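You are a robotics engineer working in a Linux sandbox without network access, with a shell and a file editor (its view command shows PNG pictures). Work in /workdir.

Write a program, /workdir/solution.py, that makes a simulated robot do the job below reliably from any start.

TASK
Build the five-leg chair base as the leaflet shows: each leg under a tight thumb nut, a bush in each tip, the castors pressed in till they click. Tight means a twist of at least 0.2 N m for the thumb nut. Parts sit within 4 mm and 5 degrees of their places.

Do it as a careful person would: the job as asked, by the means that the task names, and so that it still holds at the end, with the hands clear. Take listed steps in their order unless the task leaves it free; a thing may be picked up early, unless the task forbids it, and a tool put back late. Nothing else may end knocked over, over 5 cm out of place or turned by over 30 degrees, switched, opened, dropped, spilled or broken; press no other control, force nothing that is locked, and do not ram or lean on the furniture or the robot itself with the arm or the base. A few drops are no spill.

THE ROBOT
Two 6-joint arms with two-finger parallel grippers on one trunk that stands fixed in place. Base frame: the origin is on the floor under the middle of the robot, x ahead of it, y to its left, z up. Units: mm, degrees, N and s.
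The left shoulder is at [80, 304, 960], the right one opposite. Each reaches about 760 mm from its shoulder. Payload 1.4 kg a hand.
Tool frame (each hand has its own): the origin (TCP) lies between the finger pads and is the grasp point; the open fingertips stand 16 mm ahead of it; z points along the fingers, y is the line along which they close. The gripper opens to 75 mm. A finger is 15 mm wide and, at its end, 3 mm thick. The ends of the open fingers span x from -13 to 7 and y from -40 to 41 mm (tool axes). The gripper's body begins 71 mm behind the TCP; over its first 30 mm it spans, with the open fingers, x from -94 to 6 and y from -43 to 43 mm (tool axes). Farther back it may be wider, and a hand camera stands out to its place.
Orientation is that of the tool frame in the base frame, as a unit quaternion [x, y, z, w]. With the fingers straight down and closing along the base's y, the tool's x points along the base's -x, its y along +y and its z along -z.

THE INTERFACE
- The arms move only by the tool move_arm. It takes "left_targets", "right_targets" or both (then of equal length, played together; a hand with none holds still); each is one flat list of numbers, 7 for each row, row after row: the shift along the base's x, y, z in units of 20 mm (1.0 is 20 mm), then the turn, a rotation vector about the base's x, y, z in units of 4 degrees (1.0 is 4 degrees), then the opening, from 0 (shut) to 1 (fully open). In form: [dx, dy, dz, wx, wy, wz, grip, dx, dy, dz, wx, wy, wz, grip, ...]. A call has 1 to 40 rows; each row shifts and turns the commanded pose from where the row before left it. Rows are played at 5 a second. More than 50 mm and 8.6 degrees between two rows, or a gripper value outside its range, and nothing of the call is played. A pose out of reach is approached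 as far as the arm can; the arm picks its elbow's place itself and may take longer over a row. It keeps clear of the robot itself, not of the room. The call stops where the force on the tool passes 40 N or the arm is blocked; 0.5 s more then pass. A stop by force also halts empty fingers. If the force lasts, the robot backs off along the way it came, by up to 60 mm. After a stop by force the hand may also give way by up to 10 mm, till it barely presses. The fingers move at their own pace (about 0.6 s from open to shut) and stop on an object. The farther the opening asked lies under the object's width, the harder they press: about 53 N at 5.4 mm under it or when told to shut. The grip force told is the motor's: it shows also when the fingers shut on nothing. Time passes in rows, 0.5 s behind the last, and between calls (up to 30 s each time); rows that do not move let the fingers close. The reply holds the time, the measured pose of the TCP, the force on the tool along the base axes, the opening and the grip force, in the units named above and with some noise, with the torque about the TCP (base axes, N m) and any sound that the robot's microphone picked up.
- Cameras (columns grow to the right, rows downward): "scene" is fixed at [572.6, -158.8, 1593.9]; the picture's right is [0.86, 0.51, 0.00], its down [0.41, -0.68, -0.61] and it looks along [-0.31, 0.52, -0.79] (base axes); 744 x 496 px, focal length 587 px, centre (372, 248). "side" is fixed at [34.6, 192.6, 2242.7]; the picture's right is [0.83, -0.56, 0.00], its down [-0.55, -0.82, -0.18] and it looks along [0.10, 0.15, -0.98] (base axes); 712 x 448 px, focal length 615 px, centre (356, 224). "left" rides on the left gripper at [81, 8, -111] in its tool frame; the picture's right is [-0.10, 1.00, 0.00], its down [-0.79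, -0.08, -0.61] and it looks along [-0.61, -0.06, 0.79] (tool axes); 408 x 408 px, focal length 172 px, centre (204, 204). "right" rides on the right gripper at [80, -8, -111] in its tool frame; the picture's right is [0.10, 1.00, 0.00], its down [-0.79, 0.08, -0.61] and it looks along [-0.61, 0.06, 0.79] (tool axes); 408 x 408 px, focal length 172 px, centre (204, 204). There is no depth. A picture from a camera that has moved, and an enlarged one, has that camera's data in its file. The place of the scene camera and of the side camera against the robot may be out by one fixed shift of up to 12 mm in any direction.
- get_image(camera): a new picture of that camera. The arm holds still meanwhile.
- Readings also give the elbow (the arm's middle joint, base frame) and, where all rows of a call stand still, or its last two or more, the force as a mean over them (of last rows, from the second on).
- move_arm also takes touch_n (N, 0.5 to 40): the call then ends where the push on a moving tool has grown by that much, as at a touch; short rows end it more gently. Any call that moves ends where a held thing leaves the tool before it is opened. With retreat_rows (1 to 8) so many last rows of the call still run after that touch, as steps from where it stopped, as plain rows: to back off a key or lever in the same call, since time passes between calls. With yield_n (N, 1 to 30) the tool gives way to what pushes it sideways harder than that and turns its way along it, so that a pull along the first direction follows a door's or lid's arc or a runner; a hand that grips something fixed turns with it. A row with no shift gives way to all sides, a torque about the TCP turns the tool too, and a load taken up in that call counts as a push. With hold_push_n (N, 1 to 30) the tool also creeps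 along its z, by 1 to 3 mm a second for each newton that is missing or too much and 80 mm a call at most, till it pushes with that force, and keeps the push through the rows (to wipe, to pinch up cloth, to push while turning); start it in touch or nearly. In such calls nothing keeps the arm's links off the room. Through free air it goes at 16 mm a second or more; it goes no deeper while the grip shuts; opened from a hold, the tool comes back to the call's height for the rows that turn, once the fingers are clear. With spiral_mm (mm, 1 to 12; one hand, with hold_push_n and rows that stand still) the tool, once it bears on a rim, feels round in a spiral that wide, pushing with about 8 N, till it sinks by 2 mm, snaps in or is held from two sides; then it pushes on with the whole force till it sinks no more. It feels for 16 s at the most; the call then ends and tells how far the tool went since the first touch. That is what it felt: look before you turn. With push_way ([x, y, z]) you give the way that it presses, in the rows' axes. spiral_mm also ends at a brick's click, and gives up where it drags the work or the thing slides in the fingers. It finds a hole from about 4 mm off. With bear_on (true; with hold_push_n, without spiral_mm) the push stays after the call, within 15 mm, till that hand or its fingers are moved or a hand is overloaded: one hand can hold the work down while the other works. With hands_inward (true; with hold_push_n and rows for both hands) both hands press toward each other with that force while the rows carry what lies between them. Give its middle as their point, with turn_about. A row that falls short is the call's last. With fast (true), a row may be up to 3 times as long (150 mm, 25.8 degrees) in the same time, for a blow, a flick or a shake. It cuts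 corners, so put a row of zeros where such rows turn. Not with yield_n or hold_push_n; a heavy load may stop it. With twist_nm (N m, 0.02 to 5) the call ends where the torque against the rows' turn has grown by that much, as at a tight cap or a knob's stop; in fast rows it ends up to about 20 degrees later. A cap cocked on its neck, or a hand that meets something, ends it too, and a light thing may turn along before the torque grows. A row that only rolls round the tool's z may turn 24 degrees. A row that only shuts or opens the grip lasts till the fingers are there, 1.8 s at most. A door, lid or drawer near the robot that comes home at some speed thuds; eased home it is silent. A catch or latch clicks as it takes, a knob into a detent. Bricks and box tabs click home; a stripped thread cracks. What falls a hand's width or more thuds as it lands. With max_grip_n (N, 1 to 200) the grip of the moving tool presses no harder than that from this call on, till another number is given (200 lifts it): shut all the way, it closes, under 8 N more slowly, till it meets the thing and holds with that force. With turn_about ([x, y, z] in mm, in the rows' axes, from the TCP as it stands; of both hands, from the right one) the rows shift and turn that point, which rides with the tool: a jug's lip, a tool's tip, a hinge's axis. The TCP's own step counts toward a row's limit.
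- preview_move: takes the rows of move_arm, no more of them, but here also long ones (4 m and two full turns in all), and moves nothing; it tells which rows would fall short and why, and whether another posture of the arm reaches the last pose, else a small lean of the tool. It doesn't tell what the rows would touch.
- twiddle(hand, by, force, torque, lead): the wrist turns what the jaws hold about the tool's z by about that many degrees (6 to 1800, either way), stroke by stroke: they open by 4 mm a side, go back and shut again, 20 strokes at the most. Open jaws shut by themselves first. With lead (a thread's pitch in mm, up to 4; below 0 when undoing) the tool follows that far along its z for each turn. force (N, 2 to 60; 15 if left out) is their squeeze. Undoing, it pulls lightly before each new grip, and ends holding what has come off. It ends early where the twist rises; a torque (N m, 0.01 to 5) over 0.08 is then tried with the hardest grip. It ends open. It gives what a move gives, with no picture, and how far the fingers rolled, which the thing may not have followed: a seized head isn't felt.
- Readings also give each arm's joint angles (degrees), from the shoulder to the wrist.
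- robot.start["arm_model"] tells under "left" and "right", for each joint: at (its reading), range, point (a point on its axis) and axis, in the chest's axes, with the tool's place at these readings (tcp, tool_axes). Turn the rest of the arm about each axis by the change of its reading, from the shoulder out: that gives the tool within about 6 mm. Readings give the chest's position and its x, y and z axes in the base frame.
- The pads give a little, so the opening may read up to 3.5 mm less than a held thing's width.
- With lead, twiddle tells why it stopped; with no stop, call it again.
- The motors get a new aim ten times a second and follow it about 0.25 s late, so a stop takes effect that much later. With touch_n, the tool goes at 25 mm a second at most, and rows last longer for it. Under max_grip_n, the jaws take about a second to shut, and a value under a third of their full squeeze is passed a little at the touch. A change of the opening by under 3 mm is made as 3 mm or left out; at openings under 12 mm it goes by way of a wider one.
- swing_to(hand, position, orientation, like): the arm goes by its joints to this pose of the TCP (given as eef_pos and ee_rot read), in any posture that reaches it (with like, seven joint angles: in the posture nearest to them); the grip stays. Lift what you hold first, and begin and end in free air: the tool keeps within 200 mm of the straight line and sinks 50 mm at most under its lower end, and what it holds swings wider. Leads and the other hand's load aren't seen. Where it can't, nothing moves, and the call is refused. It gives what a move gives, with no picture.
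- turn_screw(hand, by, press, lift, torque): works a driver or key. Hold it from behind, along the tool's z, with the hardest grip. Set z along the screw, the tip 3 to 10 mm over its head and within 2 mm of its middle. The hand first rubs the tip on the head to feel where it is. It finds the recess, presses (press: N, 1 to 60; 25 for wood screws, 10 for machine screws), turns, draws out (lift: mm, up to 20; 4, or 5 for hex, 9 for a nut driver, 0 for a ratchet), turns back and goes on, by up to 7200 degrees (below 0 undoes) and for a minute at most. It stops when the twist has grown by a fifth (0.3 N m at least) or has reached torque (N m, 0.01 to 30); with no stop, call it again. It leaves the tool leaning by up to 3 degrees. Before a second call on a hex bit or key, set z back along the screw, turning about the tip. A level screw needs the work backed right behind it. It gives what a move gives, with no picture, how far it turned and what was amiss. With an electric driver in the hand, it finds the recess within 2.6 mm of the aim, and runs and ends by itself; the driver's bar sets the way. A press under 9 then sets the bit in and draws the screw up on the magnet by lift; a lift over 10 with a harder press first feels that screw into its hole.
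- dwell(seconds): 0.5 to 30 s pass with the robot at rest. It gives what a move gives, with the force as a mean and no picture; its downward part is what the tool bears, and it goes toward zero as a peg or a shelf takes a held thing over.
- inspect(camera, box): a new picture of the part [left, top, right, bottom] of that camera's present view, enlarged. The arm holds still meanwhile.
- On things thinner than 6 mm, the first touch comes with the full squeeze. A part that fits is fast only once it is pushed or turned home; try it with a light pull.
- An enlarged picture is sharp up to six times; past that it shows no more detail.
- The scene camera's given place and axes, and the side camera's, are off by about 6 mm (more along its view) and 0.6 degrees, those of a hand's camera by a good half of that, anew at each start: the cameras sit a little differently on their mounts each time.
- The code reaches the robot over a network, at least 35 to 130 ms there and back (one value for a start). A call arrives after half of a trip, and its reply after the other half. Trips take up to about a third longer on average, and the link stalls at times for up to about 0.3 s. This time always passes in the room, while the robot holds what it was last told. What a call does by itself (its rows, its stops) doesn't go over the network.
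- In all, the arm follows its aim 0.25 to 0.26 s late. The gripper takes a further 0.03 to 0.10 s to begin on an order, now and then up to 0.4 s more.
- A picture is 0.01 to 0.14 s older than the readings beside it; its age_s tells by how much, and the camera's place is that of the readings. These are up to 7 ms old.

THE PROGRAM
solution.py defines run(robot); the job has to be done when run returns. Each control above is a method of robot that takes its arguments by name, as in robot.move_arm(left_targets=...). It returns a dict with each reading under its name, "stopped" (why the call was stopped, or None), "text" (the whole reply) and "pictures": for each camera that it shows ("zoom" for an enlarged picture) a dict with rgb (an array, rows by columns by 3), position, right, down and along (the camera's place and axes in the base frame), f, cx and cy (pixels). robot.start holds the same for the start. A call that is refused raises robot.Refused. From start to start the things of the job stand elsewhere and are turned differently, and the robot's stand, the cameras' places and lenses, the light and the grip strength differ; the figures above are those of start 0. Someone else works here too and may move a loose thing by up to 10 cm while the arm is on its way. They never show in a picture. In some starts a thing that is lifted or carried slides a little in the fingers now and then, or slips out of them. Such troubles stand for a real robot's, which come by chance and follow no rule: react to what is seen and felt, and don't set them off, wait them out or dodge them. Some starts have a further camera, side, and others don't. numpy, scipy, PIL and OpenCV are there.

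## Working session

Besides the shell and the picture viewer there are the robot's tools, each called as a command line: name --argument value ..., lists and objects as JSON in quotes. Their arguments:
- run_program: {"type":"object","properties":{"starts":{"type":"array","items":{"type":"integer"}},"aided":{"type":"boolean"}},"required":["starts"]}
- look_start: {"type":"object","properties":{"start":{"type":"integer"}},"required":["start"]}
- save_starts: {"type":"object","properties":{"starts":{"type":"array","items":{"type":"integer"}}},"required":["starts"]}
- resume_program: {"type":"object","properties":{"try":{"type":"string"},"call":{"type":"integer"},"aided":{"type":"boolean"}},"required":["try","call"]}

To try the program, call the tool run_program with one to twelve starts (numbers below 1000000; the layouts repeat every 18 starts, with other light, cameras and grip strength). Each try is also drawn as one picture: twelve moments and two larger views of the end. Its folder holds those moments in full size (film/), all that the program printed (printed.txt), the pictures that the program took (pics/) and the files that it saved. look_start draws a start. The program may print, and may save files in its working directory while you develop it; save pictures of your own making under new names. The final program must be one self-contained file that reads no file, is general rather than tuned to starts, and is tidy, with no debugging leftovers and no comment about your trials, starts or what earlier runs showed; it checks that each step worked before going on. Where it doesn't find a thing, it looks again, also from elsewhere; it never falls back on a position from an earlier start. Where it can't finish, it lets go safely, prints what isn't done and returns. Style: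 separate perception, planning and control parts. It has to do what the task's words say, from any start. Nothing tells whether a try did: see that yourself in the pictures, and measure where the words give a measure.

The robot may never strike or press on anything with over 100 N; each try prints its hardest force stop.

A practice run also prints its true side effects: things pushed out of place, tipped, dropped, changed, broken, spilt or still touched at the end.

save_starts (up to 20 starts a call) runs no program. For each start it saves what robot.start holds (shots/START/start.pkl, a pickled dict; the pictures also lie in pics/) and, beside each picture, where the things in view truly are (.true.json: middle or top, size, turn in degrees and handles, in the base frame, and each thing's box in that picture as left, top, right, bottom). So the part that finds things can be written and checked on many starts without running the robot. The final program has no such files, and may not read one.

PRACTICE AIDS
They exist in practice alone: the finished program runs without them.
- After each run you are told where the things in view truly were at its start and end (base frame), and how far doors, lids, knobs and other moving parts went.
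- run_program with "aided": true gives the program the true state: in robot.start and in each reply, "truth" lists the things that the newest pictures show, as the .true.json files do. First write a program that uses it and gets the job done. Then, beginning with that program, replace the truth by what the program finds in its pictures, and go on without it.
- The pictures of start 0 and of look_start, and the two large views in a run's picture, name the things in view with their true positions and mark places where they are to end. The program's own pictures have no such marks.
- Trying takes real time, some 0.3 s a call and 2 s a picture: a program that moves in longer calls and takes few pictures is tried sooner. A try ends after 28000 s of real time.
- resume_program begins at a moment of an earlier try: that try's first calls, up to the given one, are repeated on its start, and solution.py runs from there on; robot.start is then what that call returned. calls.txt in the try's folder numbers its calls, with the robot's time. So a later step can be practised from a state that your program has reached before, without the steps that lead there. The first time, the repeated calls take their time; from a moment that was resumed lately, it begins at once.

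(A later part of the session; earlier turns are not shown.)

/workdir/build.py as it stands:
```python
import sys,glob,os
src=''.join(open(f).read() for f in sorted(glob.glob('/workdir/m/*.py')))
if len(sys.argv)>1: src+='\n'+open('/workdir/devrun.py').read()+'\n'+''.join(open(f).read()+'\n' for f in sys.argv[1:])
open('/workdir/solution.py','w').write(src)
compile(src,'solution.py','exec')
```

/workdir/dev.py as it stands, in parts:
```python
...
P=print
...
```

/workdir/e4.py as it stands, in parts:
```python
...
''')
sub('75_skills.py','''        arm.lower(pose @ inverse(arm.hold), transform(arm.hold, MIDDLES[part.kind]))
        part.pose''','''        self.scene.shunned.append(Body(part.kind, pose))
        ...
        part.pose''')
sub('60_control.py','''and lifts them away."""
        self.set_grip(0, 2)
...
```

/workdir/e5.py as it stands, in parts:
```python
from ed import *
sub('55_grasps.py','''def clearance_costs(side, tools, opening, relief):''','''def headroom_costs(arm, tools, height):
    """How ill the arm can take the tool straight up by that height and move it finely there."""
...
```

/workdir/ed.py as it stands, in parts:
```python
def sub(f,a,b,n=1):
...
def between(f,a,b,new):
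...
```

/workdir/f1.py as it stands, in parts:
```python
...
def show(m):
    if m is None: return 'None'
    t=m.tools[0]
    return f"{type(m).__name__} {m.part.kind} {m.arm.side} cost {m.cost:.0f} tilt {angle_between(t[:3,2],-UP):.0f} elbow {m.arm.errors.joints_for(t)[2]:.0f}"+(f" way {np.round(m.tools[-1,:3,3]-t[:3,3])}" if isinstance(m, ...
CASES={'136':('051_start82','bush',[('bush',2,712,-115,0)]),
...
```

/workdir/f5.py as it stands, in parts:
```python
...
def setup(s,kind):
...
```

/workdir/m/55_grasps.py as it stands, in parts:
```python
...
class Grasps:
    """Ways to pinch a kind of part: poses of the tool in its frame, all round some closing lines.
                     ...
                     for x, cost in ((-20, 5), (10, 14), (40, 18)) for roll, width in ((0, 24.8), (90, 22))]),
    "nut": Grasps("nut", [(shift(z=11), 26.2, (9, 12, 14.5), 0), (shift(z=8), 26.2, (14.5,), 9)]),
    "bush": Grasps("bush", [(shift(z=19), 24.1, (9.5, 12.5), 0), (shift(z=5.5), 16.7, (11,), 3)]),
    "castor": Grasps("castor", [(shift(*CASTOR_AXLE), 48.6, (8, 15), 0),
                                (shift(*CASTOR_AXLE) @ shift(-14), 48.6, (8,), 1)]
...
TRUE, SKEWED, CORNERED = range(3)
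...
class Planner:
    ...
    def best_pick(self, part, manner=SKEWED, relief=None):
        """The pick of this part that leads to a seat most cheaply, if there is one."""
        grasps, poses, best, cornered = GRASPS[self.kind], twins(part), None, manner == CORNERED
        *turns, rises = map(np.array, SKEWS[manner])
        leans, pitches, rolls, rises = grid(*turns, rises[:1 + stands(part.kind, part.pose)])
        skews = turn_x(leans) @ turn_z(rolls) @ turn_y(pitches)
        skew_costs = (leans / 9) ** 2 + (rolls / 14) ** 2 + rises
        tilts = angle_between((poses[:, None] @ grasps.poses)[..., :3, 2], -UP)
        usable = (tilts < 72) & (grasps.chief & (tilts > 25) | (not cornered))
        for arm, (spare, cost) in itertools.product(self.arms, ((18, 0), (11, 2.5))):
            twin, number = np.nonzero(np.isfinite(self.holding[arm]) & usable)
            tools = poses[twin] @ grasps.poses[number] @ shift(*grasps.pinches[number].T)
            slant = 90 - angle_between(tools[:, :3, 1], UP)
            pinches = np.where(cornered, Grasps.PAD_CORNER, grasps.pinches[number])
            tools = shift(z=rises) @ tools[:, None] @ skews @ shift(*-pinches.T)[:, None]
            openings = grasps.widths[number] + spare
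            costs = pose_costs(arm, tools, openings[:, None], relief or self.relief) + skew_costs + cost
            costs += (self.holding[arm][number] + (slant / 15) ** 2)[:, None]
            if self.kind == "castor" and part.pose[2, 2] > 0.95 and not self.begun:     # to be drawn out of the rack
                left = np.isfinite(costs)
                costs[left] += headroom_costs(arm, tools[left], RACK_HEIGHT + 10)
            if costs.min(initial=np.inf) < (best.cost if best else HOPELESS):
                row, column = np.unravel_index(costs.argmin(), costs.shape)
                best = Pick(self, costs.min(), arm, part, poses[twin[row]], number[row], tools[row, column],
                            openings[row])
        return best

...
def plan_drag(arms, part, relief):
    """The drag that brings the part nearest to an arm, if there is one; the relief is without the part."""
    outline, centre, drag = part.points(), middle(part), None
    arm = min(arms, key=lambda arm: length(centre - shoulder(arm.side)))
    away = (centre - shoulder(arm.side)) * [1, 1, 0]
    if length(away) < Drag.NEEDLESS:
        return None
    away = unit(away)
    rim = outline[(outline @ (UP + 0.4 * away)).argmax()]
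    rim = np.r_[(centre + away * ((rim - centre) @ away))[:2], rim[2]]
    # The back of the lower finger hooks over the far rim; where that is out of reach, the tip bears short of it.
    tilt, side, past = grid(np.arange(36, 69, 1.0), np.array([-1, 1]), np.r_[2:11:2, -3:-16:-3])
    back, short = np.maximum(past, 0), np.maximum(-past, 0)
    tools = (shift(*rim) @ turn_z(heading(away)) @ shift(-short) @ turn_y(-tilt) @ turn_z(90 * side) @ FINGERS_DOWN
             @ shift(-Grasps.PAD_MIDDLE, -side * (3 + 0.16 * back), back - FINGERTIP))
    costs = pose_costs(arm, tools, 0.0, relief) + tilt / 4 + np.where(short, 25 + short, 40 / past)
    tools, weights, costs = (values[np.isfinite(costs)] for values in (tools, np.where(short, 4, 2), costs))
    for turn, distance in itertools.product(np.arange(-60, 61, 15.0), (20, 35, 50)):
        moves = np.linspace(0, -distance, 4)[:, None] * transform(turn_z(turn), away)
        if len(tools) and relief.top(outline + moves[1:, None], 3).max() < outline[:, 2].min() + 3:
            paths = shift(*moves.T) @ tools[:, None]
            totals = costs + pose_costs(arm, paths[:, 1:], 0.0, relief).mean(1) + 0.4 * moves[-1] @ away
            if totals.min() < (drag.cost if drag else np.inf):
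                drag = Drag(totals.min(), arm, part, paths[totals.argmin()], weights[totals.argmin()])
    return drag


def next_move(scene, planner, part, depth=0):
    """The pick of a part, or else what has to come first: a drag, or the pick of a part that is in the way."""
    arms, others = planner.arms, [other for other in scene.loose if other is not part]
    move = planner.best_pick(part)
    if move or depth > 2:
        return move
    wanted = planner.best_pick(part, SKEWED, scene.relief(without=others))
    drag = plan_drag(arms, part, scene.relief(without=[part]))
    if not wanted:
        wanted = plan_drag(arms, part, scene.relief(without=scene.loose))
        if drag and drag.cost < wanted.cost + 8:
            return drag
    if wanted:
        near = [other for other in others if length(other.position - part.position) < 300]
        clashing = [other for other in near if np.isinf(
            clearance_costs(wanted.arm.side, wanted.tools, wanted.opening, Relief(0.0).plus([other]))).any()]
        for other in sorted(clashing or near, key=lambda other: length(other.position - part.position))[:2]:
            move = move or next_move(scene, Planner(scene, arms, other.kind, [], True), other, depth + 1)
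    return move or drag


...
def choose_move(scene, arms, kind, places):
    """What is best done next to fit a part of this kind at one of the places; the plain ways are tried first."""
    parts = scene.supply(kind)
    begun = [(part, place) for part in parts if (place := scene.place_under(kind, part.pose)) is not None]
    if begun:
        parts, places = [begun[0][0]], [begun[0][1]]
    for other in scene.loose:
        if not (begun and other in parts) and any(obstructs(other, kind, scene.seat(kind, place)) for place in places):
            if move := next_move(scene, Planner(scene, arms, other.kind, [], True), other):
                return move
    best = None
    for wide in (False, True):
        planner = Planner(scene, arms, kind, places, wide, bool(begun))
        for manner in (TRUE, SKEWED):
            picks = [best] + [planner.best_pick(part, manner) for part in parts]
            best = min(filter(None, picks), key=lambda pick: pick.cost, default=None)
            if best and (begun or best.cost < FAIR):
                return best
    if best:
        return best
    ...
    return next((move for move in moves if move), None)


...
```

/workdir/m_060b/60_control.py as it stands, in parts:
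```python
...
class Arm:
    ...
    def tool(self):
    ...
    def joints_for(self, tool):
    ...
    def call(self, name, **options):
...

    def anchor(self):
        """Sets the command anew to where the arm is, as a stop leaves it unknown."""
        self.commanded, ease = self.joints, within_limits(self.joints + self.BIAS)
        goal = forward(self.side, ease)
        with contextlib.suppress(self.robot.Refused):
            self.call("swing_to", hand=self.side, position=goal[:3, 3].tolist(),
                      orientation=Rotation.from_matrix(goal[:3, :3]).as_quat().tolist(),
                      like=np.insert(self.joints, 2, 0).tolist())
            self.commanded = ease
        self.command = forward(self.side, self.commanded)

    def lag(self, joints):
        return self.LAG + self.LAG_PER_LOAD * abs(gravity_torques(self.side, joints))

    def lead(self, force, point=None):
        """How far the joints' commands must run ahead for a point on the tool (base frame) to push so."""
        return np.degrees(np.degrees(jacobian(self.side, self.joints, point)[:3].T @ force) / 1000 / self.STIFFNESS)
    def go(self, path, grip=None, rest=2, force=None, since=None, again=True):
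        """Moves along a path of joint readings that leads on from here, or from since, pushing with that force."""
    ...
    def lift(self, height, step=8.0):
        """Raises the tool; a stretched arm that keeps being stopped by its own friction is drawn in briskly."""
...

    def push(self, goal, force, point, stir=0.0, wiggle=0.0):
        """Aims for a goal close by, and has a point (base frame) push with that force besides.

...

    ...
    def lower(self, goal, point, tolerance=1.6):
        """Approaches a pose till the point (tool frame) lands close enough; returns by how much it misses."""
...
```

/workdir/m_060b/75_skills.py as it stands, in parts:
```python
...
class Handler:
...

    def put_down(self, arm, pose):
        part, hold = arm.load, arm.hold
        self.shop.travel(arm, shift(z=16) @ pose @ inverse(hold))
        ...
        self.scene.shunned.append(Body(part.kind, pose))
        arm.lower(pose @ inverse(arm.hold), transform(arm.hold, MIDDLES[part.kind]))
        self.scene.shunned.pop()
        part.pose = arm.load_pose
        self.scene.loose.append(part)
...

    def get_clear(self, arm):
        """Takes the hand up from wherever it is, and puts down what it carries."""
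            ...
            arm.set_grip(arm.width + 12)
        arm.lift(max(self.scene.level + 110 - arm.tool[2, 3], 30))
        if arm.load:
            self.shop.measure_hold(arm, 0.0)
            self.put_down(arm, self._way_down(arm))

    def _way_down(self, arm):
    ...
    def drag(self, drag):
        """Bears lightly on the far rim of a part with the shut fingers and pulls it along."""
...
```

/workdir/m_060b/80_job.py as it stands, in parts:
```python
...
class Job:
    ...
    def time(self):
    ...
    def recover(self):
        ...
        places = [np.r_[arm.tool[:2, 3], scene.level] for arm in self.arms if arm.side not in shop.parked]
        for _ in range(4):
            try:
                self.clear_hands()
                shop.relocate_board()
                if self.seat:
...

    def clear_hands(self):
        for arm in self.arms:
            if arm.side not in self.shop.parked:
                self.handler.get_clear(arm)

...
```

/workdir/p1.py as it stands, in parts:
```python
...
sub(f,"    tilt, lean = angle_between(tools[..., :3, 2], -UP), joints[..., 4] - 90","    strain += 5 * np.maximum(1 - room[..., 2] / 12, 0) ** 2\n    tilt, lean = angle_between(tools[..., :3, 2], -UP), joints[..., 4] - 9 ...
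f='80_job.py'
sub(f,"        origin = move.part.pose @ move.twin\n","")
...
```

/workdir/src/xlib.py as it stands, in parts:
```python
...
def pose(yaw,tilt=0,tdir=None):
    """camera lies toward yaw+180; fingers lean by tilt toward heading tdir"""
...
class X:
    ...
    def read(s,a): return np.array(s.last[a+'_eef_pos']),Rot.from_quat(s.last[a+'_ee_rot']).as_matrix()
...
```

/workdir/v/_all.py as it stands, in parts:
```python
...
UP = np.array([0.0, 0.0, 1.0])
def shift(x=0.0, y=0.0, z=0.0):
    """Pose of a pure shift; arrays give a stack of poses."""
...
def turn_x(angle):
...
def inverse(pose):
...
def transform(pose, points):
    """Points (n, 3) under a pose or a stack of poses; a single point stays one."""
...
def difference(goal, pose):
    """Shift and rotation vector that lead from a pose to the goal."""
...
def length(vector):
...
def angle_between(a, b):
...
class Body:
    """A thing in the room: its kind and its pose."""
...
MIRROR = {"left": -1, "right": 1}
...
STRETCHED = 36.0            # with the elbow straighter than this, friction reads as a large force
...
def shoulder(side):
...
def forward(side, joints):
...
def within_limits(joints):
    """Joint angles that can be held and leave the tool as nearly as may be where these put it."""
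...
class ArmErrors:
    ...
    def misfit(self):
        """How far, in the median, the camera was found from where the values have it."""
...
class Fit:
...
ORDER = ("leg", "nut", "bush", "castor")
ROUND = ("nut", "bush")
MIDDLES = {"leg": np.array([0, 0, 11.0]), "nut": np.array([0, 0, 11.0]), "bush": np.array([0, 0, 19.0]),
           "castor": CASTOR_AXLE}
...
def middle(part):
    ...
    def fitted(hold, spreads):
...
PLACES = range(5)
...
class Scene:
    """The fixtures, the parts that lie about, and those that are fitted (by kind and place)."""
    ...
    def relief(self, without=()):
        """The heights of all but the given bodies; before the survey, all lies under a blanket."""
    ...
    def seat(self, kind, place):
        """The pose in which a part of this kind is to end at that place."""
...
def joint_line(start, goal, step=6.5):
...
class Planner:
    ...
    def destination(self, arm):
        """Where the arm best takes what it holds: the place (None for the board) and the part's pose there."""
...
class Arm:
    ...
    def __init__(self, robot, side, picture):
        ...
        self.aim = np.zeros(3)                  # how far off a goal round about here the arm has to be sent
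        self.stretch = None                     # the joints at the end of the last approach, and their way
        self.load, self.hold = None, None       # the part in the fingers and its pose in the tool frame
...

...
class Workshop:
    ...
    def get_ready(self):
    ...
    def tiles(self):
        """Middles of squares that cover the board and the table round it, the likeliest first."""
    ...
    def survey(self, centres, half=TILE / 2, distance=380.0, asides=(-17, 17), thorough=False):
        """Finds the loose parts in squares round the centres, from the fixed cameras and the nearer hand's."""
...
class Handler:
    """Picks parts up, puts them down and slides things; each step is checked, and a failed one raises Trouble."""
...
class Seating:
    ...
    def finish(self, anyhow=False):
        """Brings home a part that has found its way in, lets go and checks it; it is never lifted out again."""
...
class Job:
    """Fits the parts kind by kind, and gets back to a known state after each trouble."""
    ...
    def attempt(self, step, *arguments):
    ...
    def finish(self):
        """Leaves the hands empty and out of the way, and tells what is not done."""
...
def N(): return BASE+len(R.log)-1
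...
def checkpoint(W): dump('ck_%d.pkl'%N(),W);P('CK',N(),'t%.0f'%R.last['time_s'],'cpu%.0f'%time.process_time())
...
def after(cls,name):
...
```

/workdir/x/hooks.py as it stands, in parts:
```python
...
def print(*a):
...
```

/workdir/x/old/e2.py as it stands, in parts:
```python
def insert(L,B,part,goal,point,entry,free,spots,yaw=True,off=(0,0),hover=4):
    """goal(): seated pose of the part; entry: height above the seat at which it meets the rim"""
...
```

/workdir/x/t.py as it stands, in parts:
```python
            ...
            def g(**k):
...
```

```bash
cd /workdir; sed -n 140,329p m/70_looking.py; sed -n 255,330p m/20_models.py; ls runs/060_start140/film runs/060_start140/pics | tail -25
```

```text
        scene, fits = self.scene, []
        for view, joints, sense in shots:
            view.camera.pose = errors.links(joints, sense)[-1] @ errors.mount()
            fits.append(find_lost_camera(view, [scene.board, scene.hub], [scene.mount]))
        errors.forget_arm()
        return sum(self._learn(errors, fit, *shot) for fit, shot in zip(fits, shots))

    def get_ready(self):
        self.locate()
        scene, (left, right) = self.scene, self.arms.values()
        self.calibrate(left, scene.hub.position)
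        scene.mount.pose = left.errors.foot()
        scene.settle()
        right.errors.values[:3] = left.errors.values[:3]
        self.calibrate(right, transform(scene.board.pose, [-60, -290, 0]))

    # ---- finding the parts

    def tiles(self):
        """Middles of squares that cover the board and the table round it, the likeliest first."""
        places = [(x, y, 0) for y in (-170, -450, 320, 80) for x in (180, -110)]
        return list(transform(self.scene.board.pose, places))

    def survey(self, centres, half=TILE / 2, distance=380.0, asides=(-17, 17), thorough=False):
        """Finds the loose parts in squares round the centres, from the fixed cameras and the nearer hand's."""
        views = []
        self.park(*self.arms.values())
        for centre, (name, (lens, camera)) in itertools.product(centres, self.fixed.items()):
            box = lens.box_round(transform(inverse(camera.pose), centre), 1.36 * half)
            if box:
                views.append(self.fixed_view(name, self.robot.inspect(camera=name, box=box)["pictures"]["zoom"]))
        for centre, aside in itertools.product(centres, asides):
            arm = min(self.arms.values(), key=lambda arm: length(centre - shoulder(arm.side)))
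            tool = lookout(arm, centre, distance, aside, self.scene.relief())
            if tool is not None:
                self.travel(arm, tool, FULL_OPENING)
                wide = self.observe(arm)[0]
                views.append(arm.look_at(centre, 1.15 * half, wide.camera) or wide)
        for centre in centres:
            find_parts(views, self.scene, centre, half, thorough)
        self.scene.drop_phantoms()
        self.scene.surveyed = True

    # ---- close looks

    def register(self, arm, views, free=None, screens=(), reaches=(8, 6, 4, 3, 2, 2)):
        """Fits the hand's camera and the free bodies to its views."""
        scene, free, camera = self.scene, free or {}, views[0].camera
        freedom = {camera: np.linalg.cholesky(arm.errors.camera_covariance(arm.joints, arm.sense)), **free}
        bodies, hub_before = list({body: None for body in [scene.board, scene.hub, *free]}), scene.hub.pose
        fit = Fit(views, bodies, freedom, reaches, [scene.mount, *scene.bodies(), *screens])
        scene.carry(scene.hub.pose @ inverse(hub_before), but=bodies)
        arm.correct(camera)
        return fit

    def observe(self, arm, free=None, spots=()):
        """Takes a wide view and close ones of the spots, and fits the camera and the free bodies to them."""
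        views = arm.looks(spots)
        self.register(arm, views[:1], free)
        if spots:
            self.register(arm, views, free, reaches=CLOSE_REACHES)
        return views

    def recheck(self, arm, part):
        """Looks at a loose part from close by and notes what is truly there; tells whether it is this part."""
        scene, before = self.scene, part.pose
        free = {part: sliding(4, 0 if stands(part.kind, part.pose) else 5)}
        views = self.observe(arm, free, [(middle(part), SIZES[part.kind] + 12)])
        views = views if part.kind == "leg" else views[-1:]
        scene.loose.remove(part)
        screens = [scene.mount, *scene.bodies()]
        found = refit(views, part, screens)
        if found.support < 0.7:
            floor = Relief(scene.level - BOARD_THICKNESS).plus([scene.board])
            place = transform(before, [LEG_HOLE, 0, 0] if part.kind == "leg" else MIDDLES[part.kind])
            other = identify(views, np.r_[place[:2], floor.top(place)], floor, screens)
            if other and other.merit > 1.15 * found.merit + 5:
                found = other
        if not believable(found, screens):
            return False
        if found.kind == part.kind:
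            part.pose, part.merit, part.support = found.pose, max(part.merit, found.merit), found.support
            found = part
        scene.loose.append(found)
        return found is part

    def measure_hold(self, arm, least_support=0.45, guesses=(), spots=()):
        """Notes how the part lies in the fingers; returns the views, with the part hidden in them."""
        kind, screens = arm.load.kind, self.scene.bodies()
        views = arm.looks(spots or close_ups(kind, arm.load_pose))
        part = held_part(views, kind, arm.tool, list(guesses) or [arm.hold], screens)
        if part.support < least_support:
            raise Trouble(f"the {kind} does not show in the fingers")
        if part.support > 0.45:
            arm.hold = inverse(arm.tool) @ part.pose
        return [view.without(Body(kind, arm.load_pose)) for view in views]

    # ---- looks at the hub and its seats

    def watch_seat(self, arm, kind, place):
        """Looks closely at a seat and at the part over it or in it, and corrects the arm's pose by that seat."""
        scene, seat = self.scene, self.scene.seat(kind, place)
        if arm.load:
            rim, spots = transform(seat, TIPS[kind]) + ENTRY[kind] * UP, close_ups(kind, arm.load_pose)
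            if kind != "leg":
                spots = [((rim + arm.load_pose[:3, 3]) / 2 + 5 * UP * (kind in ROUND), 32)] + spots * (kind == "castor")
            views, screens = self.measure_hold(arm, spots=spots), []
        else:
            views, screens = arm.looks(close_ups(kind, seat)), [Body(kind, seat)]
        self.register(arm, views[:1], {scene.hub: sliding(2, 1)}, screens)
        fit = self._fit_bearers(arm, views, kind, place, screens)
        bearer = scene.fitted[BEARERS[kind][-1], place] if BEARERS[kind] else scene.hub
        if max(fit.support(scene.hub), fit.support(bearer)) < 0.5:
            self.relocate_hub(arm)
            raise Trouble("the hub is not where it was")
        if arm.load and fit.seen[bearer] > 40 and fit.support(bearer) < 0.28:
            raise Trouble(f"the {bearer.kind} does not show under the {kind}")
        return views

    def _fit_bearers(self, arm, views, kind, place, screens):
        """Fits the hub and the parts that bear a seat; how far these lie off their places is put down to the arm."""
        scene, camera = self.scene, views[0].camera
        bearers = [scene.fitted[other, place] for other in BEARERS[kind]]
        on_hub = [inverse(scene.hub.pose) @ body.pose for body in bearers]
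        searched = bearers and arm.load and len(views) > 1
        way = find_shift(views[1], bearers, []) if searched else np.zeros(3)
        for body in bearers:
            body.pose = shift(*way) @ body.pose
        free = {scene.hub: sliding(2, 1), **{body: sliding(1.5, body.kind == "leg") for body in bearers}}
        fit = self.register(arm, views, free, screens, CLOSE_REACHES[2 * bool(searched):])
        found = scene.seat(kind, place)[:3, 3]
        for body, pose in zip(bearers, on_hub):
            body.pose = scene.hub.pose @ pose
        camera.pose = shift(*scene.seat(kind, place)[:3, 3] - found) @ camera.pose
        arm.correct(camera)
        return fit

    def examine(self, arm, kind, place):
        """Notes what the empty hand's camera shows in a seat: a fitted part, a loose one, or none."""
        scene, key = self.scene, (kind, place)
        scene.fitted.pop(key, None)
        scene.loose = [part for part in scene.loose if part.kind != kind or scene.place_under(kind, part.pose) != place]
        part = occupant(self.watch_seat(arm, kind, place), scene, kind, place)
        home = scene.is_home(kind, place, part.pose)
        if part.support < (0.4 if home and key in scene.fast else 0.55):
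            return None
        if home and (key in scene.fast or kind in ("leg", "bush")):
            scene.fit(part, place)
        else:
            scene.loose.append(part)
        return part

    def visit(self, kind, place):
        """Examines a seat from one side and, unless its part is home, from the other."""
        scene, arm = self.scene, self.arms["left"]
        if any((other, place) not in scene.fitted for other in BEARERS[kind]):
            return
        for aside in (22, -22):
            tool = lookout(arm, transform(scene.seat(kind, place), MIDDLES[kind]), 260, aside, scene.relief())
            if tool is not None:
                self.travel(arm, tool, FULL_OPENING)
                self.examine(arm, kind, place)
            if (kind, place) in scene.fitted:
                return
        if not any(scene.place_under(kind, part.pose) == place for part in scene.supply(kind)):
            scene.fast.discard((kind, place))
            if kind == "castor":
                self.visit("bush", place)

    def relocate_board(self):
        """Follows the board, if the fixed cameras show that it has been moved."""
        self.park(*self.arms.values())
        board, views = self.scene.board, [self.fixed_view(name) for name in self.fixed]
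        x, y, turn = grid(*[np.arange(-60, 61, 6.0)] * 2, np.arange(-10, 10.1, 1.0))
        found, fit = best_of(views, "board", board.pose @ shift(x, y) @ turn_z(turn), sliding(6, 1), 3,
                             self.scene.assembly() + self.scene.loose)
        if fit.support() > 0.5 and length(found.points() - board.points()).max() > 5:
            self.scene.move_board(found.pose)

    def relocate_hub(self, arm):
        """Finds the hub again from the hand above it, first near where it is thought to be."""
        scene, hub, view = self.scene, self.scene.hub, arm.look()
        for steps in (np.arange(-30, 31, 5.0), np.arange(-120, 121, 7.5)):
            x, y, turn = grid(steps, steps, np.arange(-35, 36, 1.5))
            poses = shift(x, y) @ hub.pose @ turn_z(turn)
            found, fit = best_of([view], "hub", poses, sliding(8, 3), 4, scene.loose)
            if fit.support() > (0.4 if scene.fitted else 0.55):
                scene.carry(found.pose @ inverse(hub.pose))
                return self.observe(arm, {hub: sliding(3, 2)})
        raise Trouble("the hub does not show")
    def solids(self):
        return [(self.pose @ pose, half, is_round) for pose, half, is_round in self.shape.solids]


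# =============================================================================
# Model of the arms
# =============================================================================

MIRROR = {"left": -1, "right": 1}
JOINT_LOW = np.array([-145.0, -85.0, 23.0, -87.0, 4.0, -117.0])     # the elbow is kept a little bent
JOINT_HIGH = np.array([145.0, 116.0, 172.0, 87.0, 176.0, 117.0])
STRETCHED = 36.0            # with the elbow straighter than this, friction reads as a large force
UPPER_ARM, FOREARM, WRIST_LINK = 264.0, (-60.0, 245.0), 74.0
WRIST_TO_TCP = np.array([44.0, 0.0, 166.3])
FINGERTIP = 16.0
FULL_OPENING = 75.0
FINGERS_DOWN = turn_y(180)


def shoulder(side):
    return np.array([60.0, -300.0 * MIRROR[side], 960.0])


def link_poses(side, joints):
    """Poses of the six links and of the tool for one or many sets of joint angles."""
    q, mirror = np.moveaxis(np.asarray(joints, float), -1, 0), MIRROR[side]
    steps = [shift(*shoulder(side)) @ turn_z(mirror * q[0]),
             shift(20) @ turn_y(q[1]),
             shift(z=UPPER_ARM) @ turn_y(q[2]),
             shift(FOREARM[0], 0, FOREARM[1]) @ turn_y(q[3]),
             shift(z=WRIST_LINK) @ turn_x(mirror * (q[4] - 90)),
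             turn_z(mirror * q[5]),
             shift(*WRIST_TO_TCP)]
    return list(itertools.accumulate(steps, np.matmul))


def forward(side, joints):
    return link_poses(side, joints)[-1]


def backward(side, tool):
    """Joint angles for one or many tool poses; where the arm is too short, it is stretched toward them."""
    mirror = MIRROR[side]
    wrist = transform(tool, -WRIST_TO_TCP) - shoulder(side)
    swing = heading(wrist)
    local = turn_z(-swing) @ tool
    lean = -np.degrees(np.arcsin(np.clip(local[..., 1, 2], -1, 1)))
    pitch = np.degrees(np.arctan2(local[..., 0, 2], local[..., 2, 2])) % 360
    roll = heading((inverse(turn_y(pitch) @ turn_x(lean)) @ local)[..., :3, 0])
    out = length(wrist[..., :2]) - 20 - WRIST_LINK * np.sin(np.radians(pitch))
    up = wrist[..., 2] - WRIST_LINK * np.cos(np.radians(pitch))
    forearm = np.hypot(*FOREARM)
    cos = (out ** 2 + up ** 2 - UPPER_ARM ** 2 - forearm ** 2) / (2 * UPPER_ARM * forearm)
    bend = np.arccos(np.clip(cos, -1, 1))
    lift = np.degrees(np.arctan2(out, up)
                      - np.arctan2(forearm * np.sin(bend), UPPER_ARM + forearm * np.cos(bend)))
    elbow = np.degrees(bend + np.arctan2(-FOREARM[0], FOREARM[1]))
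    return np.stack([mirror * swing, lift, elbow, pitch - lift - elbow,
                     90 + mirror * lean, mirror * roll], -1)


def within_limits(joints):
    """Joint angles that can be held and leave the tool as nearly as may be where these put it."""
    too_straight = np.maximum(JOINT_LOW[2] - joints[..., 2:3], 0)
    return np.clip(joints + too_straight * [0, -0.49, 1, -0.51, 0, 0], JOINT_LOW, JOINT_HIGH)


def joint_axes(side, links):
    mirror = MIRROR[side]
    columns = [(2, mirror), (1, 1), (1, 1), (1, 1), (0, mirror), (2, mirror)]
    return np.array([sign * link[..., :3, column] for link, (column, sign) in zip(links, columns)])


def jacobian(side, joints, point=None):
    """Shift of a point on the tool (mm) and turn of the tool (degrees) for a degree of each joint."""
    links = link_poses(side, joints)
972_zoom.png
977_scene.json
977_scene.png
978_side.json
978_side.png
979_zoom.json
979_zoom.png
980_zoom.json
980_zoom.png
983_right.json
983_right.png
984_zoom.json
984_zoom.png
986_right.json
986_right.png
987_zoom.json
987_zoom.png
989_right.json
989_right.png
990_zoom.json
990_zoom.png
996_right.json
996_right.png
997_zoom.json
997_zoom.png
```

```bash
cd /workdir; cat > g1.py <<'EOF'
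from ed import *
G='55_grasps.py'
sub(G,'''    "nut": Grasps("nut", [(shift(z=11), 26.2, (9, 12, 14.5), 0), (shift(z=8), 26.2, (14.5,), 9)]),
    "bush": Grasps("bush", [(shift(z=19), 24.1, (9.5, 12.5), 0), (shift(z=5.5), 16.7, (11,), 3)]),
''','''    "nut": Grasps("nut", [(shift(z=11), 26.2, (9, 12, 14.5), 0), (shift(z=8), 26.2, (14.5,), 9),
                          (shift(z=8) @ turn_x(90), 16, (11,), 5)]),
    "bush": Grasps("bush", [(shift(z=19), 24.1, (9.5, 12.5), 0), (shift(z=5.5), 16.7, (11,), 3),
                            (shift(z=11) @ turn_x(90), 22, (11,), 5)]),
''')
sub(G,"skew_costs = (leans / 9) ** 2 + (rolls / 14) ** 2 + rises\n","skew_costs = (leans / 9) ** 2 + (rolls / 14) ** 2 + rises + 8 * cornered\n")
sub(G,"np.arange(-60, 61, 15.0), (20, 35, 50))","np.arange(-60, 61, 15.0), (10, 20, 35, 50))")
between(G,'''    wanted = planner.best_pick(part, SKEWED, scene.relief(without=others))''','''    if wanted:
        near''','''    cornered, drag = planner.best_pick(part, CORNERED), plan_drag(arms, part, scene.relief(without=[part]))
    if cornered and (not drag or cornered.arm.errors.joints_for(cornered.tools[0])[2] > STRETCHED):
        return cornered
    alone = scene.relief(without=others)
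    wanted = planner.best_pick(part, SKEWED, alone)
    if not wanted:
        wanted = plan_drag(arms, part, scene.relief(without=scene.loose))
        if drag and drag.cost < wanted.cost + 8:
            return drag
        wanted = wanted or planner.best_pick(part, CORNERED, alone)
''')
sub(G,"        for manner in (TRUE, SKEWED):\n","        for manner in [TRUE, SKEWED] + [CORNERED] * (wide and kind in ROUND):\n")
C='60_control.py'
between(C,'''    def anchor(self):''','''    def lag(self''','''    def anchor(self):
        """Sets the command anew to where the arm is, as a stop leaves it unknown."""
        self.swing(self.joints)

    def swing(self, joints):
        """Has the robot take the joints to these readings by a way of its own, if it will."""
        self.commanded, ease = self.joints, within_limits(joints + self.BIAS)
        goal = forward(self.side, ease)
        with contextlib.suppress(self.robot.Refused):
            self.call("swing_to", hand=self.side, position=goal[:3, 3].tolist(),
                      orientation=Rotation.from_matrix(goal[:3, :3]).as_quat().tolist(),
                      like=np.insert(joints, 2, 0).tolist())
            self.commanded = ease
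        self.command = forward(self.side, self.commanded)

''')
sub(C,'''    def push(self, goal''','''    def break_free(self):
        """Raises a hand that will not go straight up: by the shoulder alone, or else toward an easy posture."""
        pace = np.degrees(50 / length((self.tool[:3, 3] - shoulder(self.side))[:2]))
        goal = within_limits(self.joints - [0, pace, 0, 0, 0, 0])
        try:
            self.go(joint_line(self.joints, goal, 2))
        except Trouble:
            self.swing(np.r_[goal[:2], 0.85 * goal[2:] + 0.15 * np.array([100, 30, 90, 0])])

    def push(self, goal''')
K='75_skills.py'
sub(K,"    def put_down(self, arm, pose):\n","    def put_down(self, arm, pose, anyhow=False):\n        \"\"\"Sets the part down in a pose; anyhow, it is also let go where it meets something short of that.\"\"\"\n")
sub(K,'''        arm.lower(pose @ inverse(arm.hold), transform(arm.hold, MIDDLES[part.kind]))
        self.scene.shunned.pop()
''','''        with contextlib.suppress(Trouble if anyhow else ()):
            arm.lower(pose @ inverse(arm.hold), transform(arm.hold, MIDDLES[part.kind]))
            self.scene.shunned.pop()
''')
sub(K,"    def get_clear(self, arm):","    def get_clear(self, arm, anyhow):")
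sub(K,'''        arm.lift(max(self.scene.level + 110 - arm.tool[2, 3], 30))
''','''        try:
            arm.lift(max(self.scene.level + 110 - arm.tool[2, 3], 30))
        except Trouble:
            arm.break_free()
''')
sub(K,"self.put_down(arm, self._way_down(arm))","self.put_down(arm, self._way_down(arm), anyhow)")
J='80_job.py'
sub(J,'''        for _ in range(4):
            try:
                self.clear_hands()''','''        for number in range(6):
            try:
                self.clear_hands(anyhow=number > 1)''')
sub(J,"    def clear_hands(self):","    def clear_hands(self, anyhow):")
sub(J,"self.handler.get_clear(arm)","self.handler.get_clear(arm, anyhow)")
sub(J,"                self.clear_hands()\n        if not any","                self.clear_hands(anyhow=True)\n        if not any")
EOF
python g1.py && python build.py && python - <<'EOF'
import contextlib
with contextlib.suppress(()): print('ok')
try:
    with contextlib.suppress(()): raise ValueError
except ValueError: print('raised')
EOF
cat > g2.py <<'EOF'
from f5 import *
for s,kind in ((140,'bush'),(136,'bush'),(132,'nut'),(139,'nut')):
    J,S,part=setup(s,kind)
    S.loose=[p for p in S.loose if p is part or p.kind!=kind]
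    t=time.time();m=choose_move(S,J.arms,kind,[0])
    P(s,kind,np.round(middle(part)),np.round(part.pose[:3,2],1),show(m),getattr(m,'width',None),round(time.time()-t,1))
EOF
python g2.py; cat dev.py devrun.py; ls -la --time-style=full-iso runs/060_start140/pics | sed -n '4,8p;$p'; ls runs | tail -12
```

```text
ok
raised
140 bush [720. -31. 753.] [ 0.9 -0.4  0.2] Pick bush right cost 54 tilt 52 elbow 31 24.1 5.7
136 bush [ 718. -106.  743.] [ 0. -0. -1.] Pick bush right cost 55 tilt 50 elbow 33 16.7 6.0
132 nut [695. -64. 747.] [ 0. -0. -1.] Pick nut right cost 72 tilt 50 elbow 46 26.2 7.5
139 nut [710. -69. 754.] [0. 0. 1.] Pick nut right cost 44 tilt 50 elbow 35 26.2 9.0
import glob,pickle,numpy as np,cv2,os,json,sys
from PIL import Image
_src=''.join(open(f).read() for f in sorted(glob.glob('/workdir/m/*.py')))+'\n'+open('/workdir/devrun.py').read()
_f='/workdir/v/_all.py';open(_f,'w').write(_src)
exec(compile(_src,_f,'exec'))
P=print
def save(ims,name='a',gamma=1,cols=99):
    rows=[side_by_side(ims[k:k+cols]) for k in range(0,len(ims),cols)];w=max(r.shape[1] for r in rows)
    im=np.vstack([np.pad(r,((0,0),(0,w-r.shape[1]),(0,0))) for r in rows])
    Image.fromarray((255*(im/255.)**gamma).astype(np.uint8)).save(f'/workdir/v/{name}.png')
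def rundir(start,run='*'): return sorted(glob.glob(f'/workdir/runs/{run}_start{start}'))[-1]
def loadlog(run): return pickle.load(open(run+'/log.pkl','rb'))
def rd(f): return np.array(Image.open(f).convert('RGB'))
def truth_of(s):
    T={}
    for f in glob.glob(f'/workdir/shots/{s%18}/pics/*.true.json')+glob.glob(f'/workdir/shots/{s%18+18}/pics/*.true.json'):
        for t in json.load(open(f))['things']: T[(t['name'],tuple(t['centre']))]=t
    return list(T.values())
def start_of(s): return pickle.load(open(f'/workdir/shots/{s}/start.pkl','rb'))
_cams={}
def mkview(d):
    v=View(d,_cams.setdefault(d['pose'].tobytes(),Camera(d['pose'])));v.hidden=d['hidden'];return v
def tiles_of(s):
    W,out=undump(sorted(glob.glob(f'/workdir/runs/*_start{s}/tiles.pkl'))[-1]);W.scene.settle();return W,out
_idx={};_logs={}
def pic(run,n):
    d=f'/workdir/runs/{run}'
    if run not in _idx:
        _logs[run]=loadlog(d);_idx[run]=[(f,json.load(open(f))) for f in glob.glob(d+'/pics/*.json') if 'true' not in f]
    base=0 if _logs[run][0][2]['time_s']<1 else min(int(f.split('ck_')[1][:-4]) for f in glob.glob(d+'/ck_*'))
    name,p=list(_logs[run][n-base][2]['pictures'].items())[0]
    f=min(_idx[run],key=lambda e:abs(np.array(e[1]['position'])-p['position']).sum()+abs(e[1]['f']-p['f'])+abs(e[1]['cx']-p['cx'])+abs(e[1]['cy']-p['cy'])+50*abs(e[1].get('age_s',0)-p.get('age_s',0)))[0]
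    return dict(p,rgb=rd(f[:-4]+'png'))
def job_before(run,n):
    k=max(k for k in(int(f.split('ck_')[1][:-4]) for f in glob.glob(f'/workdir/runs/{run}/ck_*')) if k<=n)
    J=undump(f'/workdir/runs/{run}/ck_{k}.pkl');J.scene.settle()
    for a in J.arms: a.__dict__.setdefault('mishaps',[]);a.__dict__.setdefault('stalls',[]);a.__dict__.setdefault('venture',None)
    J.scene.__dict__.setdefault('shunned',[])
    return J
def views_at(run,n,side='left',J=None):
    "the views of the observation that ended at call n, with the arm as it was"
    J=J or job_before(run,n);pic(run,n);L=_logs[run];m=n
    base=0 if L[0][2]['time_s']<1 else min(int(f.split('ck_')[1][:-4]) for f in glob.glob(f'/workdir/runs/{run}/ck_*'))
    while L[m-base][0]!='get_image': m-=1
    side=L[m-base][1]['camera'];arm=J.shop.arms[side];k=m
    while 'left_eef_pos' not in L[k-base][2]: k-=1
    arm.take_readings(L[k-base][2]);arm.correction=np.eye(4)
    w=arm.view(pic(run,m));return J,arm,[w]+[arm.view(pic(run,k),w.camera) for k in range(m+1,n+1)]
def survey_views(run,n,J=None):
    "the views of the survey that ended at call n"
    J=J or job_before(run,n);pic(run,n);L=_logs[run];W=J.shop;m=n
    fixed=lambda k:L[k][0]=='inspect' and L[k][1]['camera'] not in MIRROR
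    while not fixed(m): m-=1
    while fixed(m-1): m-=1
    views=[];wide=None
    for k in range(m-1,0,-1):
        if 'left_eef_pos' in L[k][2]: break
    for a in J.arms: a.take_readings(L[k][2])
    for k in range(m,n+1):
        name,arg,r=L[k]
        if name=='move_arm':
            for a in J.arms:
                q=a.joints;a.take_readings(r);a.sense=np.where(abs(a.joints-q)>.3,np.sign(a.joints-q),a.sense);a.correction=np.eye(4)
        elif fixed(k): views.append(W.fixed_view(arg['camera'],pic(run,k)))
        elif name=='get_image':
            arm=W.arms[arg['camera']];wide=arm.view(pic(run,k));W.register(arm,[wide]);views.append(wide)
        elif name=='inspect': views[-1]=arm.view(pic(run,k),wide.camera)
    return J,views
import pickle,time,traceback,re,os,io
np.set_printoptions(precision=2,suppress=True,linewidth=250)
cv2.setNumThreads(1)
BASE=0
class Logged:
    def __init__(s,robot):
        s.r=robot;s.start=robot.start;s.Refused=robot.Refused;s.log=[('start',{},s.slim(robot.start))];s.last=dict(robot.start)
    def slim(s,r):
        r=dict(r)
        if 'pictures' in r: r['pictures']={k:{a:b for a,b in dict(p).items() if a!='rgb'} for k,p in r['pictures'].items()}
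        return r
    def __getattr__(s,name):
        if name.startswith('_'): raise AttributeError(name)
        def call(**k):
            try: r=getattr(s.r,name)(**k)
            except s.Refused as e:
                s.log.append((name,k,{'refused':str(e)}));P('REFUSED',name,str(e)[:200]);raise
            s.log.append((name,k,s.slim(r)));s.last.update(r)
            if r.get('stopped') or 'heard' in r['text']: P('  !!',name,'#%d'%N(),r.get('stopped'),[l for l in extra(r) if 'heard' in l])
            return r
        return call
_out=[]
def P(*v):
    if not _out: _out.append(open('out.txt','w',buffering=1))
    _out[0].write(' '.join(map(str,v))+'\n')
def N(): return BASE+len(R.log)-1
def extra(r): return [l for l in r['text'].split('\n') if not re.match(r'(left_|right_|chest|time_s)',l)]
class Pk(pickle.Pickler):
    def persistent_id(s,o):
        if isinstance(o,type) and globals().get(o.__name__) is o and o.__module__==Body.__module__: return 'c:'+o.__name__
        if isinstance(o,Logged): return 'r:'
        if isinstance(o,Shape):
            for k,v in SHAPES.items():
                if v is o: return 's:'+k
        if isinstance(o,Relief): return 'n:'
class Un(pickle.Unpickler):
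    def persistent_load(s,p): return {'c':lambda:globals()[p[2:]],'r':lambda:globals().get('R'),'s':lambda:SHAPES[p[2:]],'n':lambda:None}[p[0]]()
def dump(name,obj):
    with open(name,'wb') as f: Pk(f).dump(obj)
def undump(name): return Un(open(name,'rb')).load()
def checkpoint(W): dump('ck_%d.pkl'%N(),W);P('CK',N(),'t%.0f'%R.last['time_s'],'cpu%.0f'%time.process_time())
def restore(run,n):
    global BASE
    import glob
    BASE=n;W=undump(glob.glob(f'/workdir/runs/{run}_*/ck_{n}.pkl')[0]);W.scene.settle();return W
def overlay(view,bodies,scale=1,screens=(),mask=False):
    im=view.rgb.copy()
    if mask: im[view.hidden>0]=(im[view.hidden>0]*.7+np.array([0,50,0])).astype(np.uint8)
    im=cv2.resize(im,None,fx=scale,fy=scale,interpolation=cv2.INTER_CUBIC);S=[s for b in list(bodies)+list(screens) for s in b.solids()]
    col={'board':(0,255,255),'hub':(255,0,255),'leg':(0,255,0),'nut':(255,0,0),'bush':(0,0,255),'castor':(255,255,0)}
    for b in bodies:
        Q,_=visible_edges(view,b,S)
        for u in view.project(transform(b.pose,Q))*scale-.5: cv2.circle(im,(int(u[0]*16),int(u[1]*16)),14,col.get(b.kind,(255,0,0)),-1,cv2.LINE_AA,4)
    return im
def side_by_side(ims):
    h=max(i.shape[0] for i in ims);return np.hstack([np.pad(i,((0,h-i.shape[0]),(0,0),(0,0))) for i in ims])
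def snap(tag,views,bodies): cv2.imwrite(f'o{N():04d}_{tag}.jpg',side_by_side([overlay(v,bodies) for v in views])[...,::-1])
def after(cls,name):
    def deco(f):
        old=getattr(cls,name) if cls else globals()[name]
        def new(*a,**k):
            r=old(*a,**k);f(r,*a,**k);return r
        setattr(cls,name,new) if cls else globals().__setitem__(name,new)
    return deco
def run(robot):
    global R
    R=Logged(robot)
    try: main(R)
    except Exception: P(traceback.format_exc());print(traceback.format_exc()[-400:])
    finally: pickle.dump(R.log,open('log.pkl','wb'));P('END t%.0f cpu%.0f rss%.0f'%(R.last['time_s'],time.process_time(),__import__('resource').getrusage(0).ru_maxrss/1000))
-rw-r--r-- 1 agent agent    198 1970-01-01 00:00:00.000000000 +0000 000_left.json
-rw-r--r-- 1 agent agent 220373 1970-01-01 00:00:00.000000000 +0000 000_left.png
-rw-r--r-- 1 agent agent    197 1970-01-01 00:00:00.000000000 +0000 000_right.json
-rw-r--r-- 1 agent agent 233823 1970-01-01 00:00:00.000000000 +0000 000_right.png
-rw-r--r-- 1 agent agent    195 1970-01-01 00:00:00.000000000 +0000 000_scene.json
-rw-r--r-- 1 agent agent 204903 1970-01-01 00:00:00.000000000 +0000 997_zoom.png
058_start115
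059_start115
060_start126
060_start128
060_start132
060_start134
060_start136
060_start139
060_start140
060_start142
060_start143
061_start140
```

```bash
cd /workdir; ls x; cat > x/far.py <<'EOF'
def showm(m):
    if m is None: return 'None'
    t=m.tools[0]
    return f"{type(m).__name__} {m.part.kind} at {np.round(middle(m.part))} up {np.round(m.part.pose[:3,2],1)} {m.arm.side} cost {m.cost:.0f} tilt {angle_between(t[:3,2],-UP):.0f} elbow {m.arm.errors.joints_for(t)[2]:.0f} w {getattr(m,'width',0)} {getattr(m,'manner','')}"+(f" way {np.round(m.tools[-1,:3,3]-t[:3,3])}" if isinstance(m,Drag) else '')
@after(Planner,'best_pick')
def _(r,s,part,manner=SKEWED,relief=None):
    if r: r.manner=manner
@after(Handler,'grasp')
def _(r,s,pick): P('   grasped',N(),bool(r),'w',pick.arm.width,'tool-plan',np.round(difference(pick.arm.tool,pick.tools[0]),1))
@after(Handler,'pick_up')
def _(r,s,arm,g): P('   up',N(),'hold-guess',np.round(difference(arm.hold,g[0]),1))
@after(Arm,'approach')
def _(r,s,*a,**k): P('      approach',N(),np.round(r,1),'elbow',round(s.joints[2]))
@after(Job,'note')
def _(r,s,t): P('   TROUBLE',N(),t)
def main(R):
    open('/workdir/x/far.py').read()
    J=Job(R);shop=J.shop;shop.get_ready();S=J.scene=shop.scene;J.handler=Handler(shop)
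    P('misfit',[round(a.errors.misfit(),2) for a in J.arms],'t',J.time)
    T=shop.tiles();shop.survey(T[:4]+T[6:]);checkpoint(J);t0=J.time
    dist=lambda p:min(length((middle(p)-shoulder(s))[:2]) for s in MIRROR)
    for p in S.loose: P(p.kind,np.round(middle(p)),np.round(p.pose[:3,2],1),round(dist(p)))
    supply=Scene.supply
    while J.time<t0+300:
        far=[p for p in S.loose if p.kind in ROUND and dist(p)>610]
        if not far: break
        part=max(far,key=dist)
        Scene.supply=lambda s,k:[part]
        for pl in PLACES:
            for kd in ORDER[:ORDER.index(part.kind)]: S.fitted[kd,pl]=Body(kd,S.seat(kd,pl))
        move=choose_move(S,J.arms,part.kind,[0,1,2,3,4]);Scene.supply=supply
        P(N(),'t%.0f'%J.time,showm(move))
        if move is None: S.fitted.clear();S.loose.remove(part);continue
        if isinstance(move,Pick): move.planner.seats=move.planner.seats[:0]
        S.fitted.clear()
        J.attempt(J.carry_out,move);checkpoint(J)
    J.finish()
EOF
python build.py x/far.py && python - <<'EOF'
from f5 import *
J,S,part=setup(140,'bush')
S.loose=[p for p in S.loose if p is part or p.kind!='bush']
m=choose_move(S,J.arms,'bush',[0]);a=m.arm
m.planner.seats=m.planner.seats[:0];a.hold=m.hold;a.width=m.width;a.load=part;S.loose.remove(part)
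print(m.planner.destination(a))
EOF
```

```text
drop.py
far.py
hooks.py
j1.py
j2.py
j3.py
j4.py
j5.py
k1.py
k2.py
o.py
old
p1.py
p2.py
p3.py
r.py
s1.py
st.py
t.py
(None, array([[ -0.11,  -0.87,  -0.49, 379.92],
       [  0.19,  -0.5 ,   0.84, -21.96],
       [ -0.98,   0.  ,   0.22, 757.92],
       [  0.  ,   0.  ,   0.  ,   1.  ]]))
```

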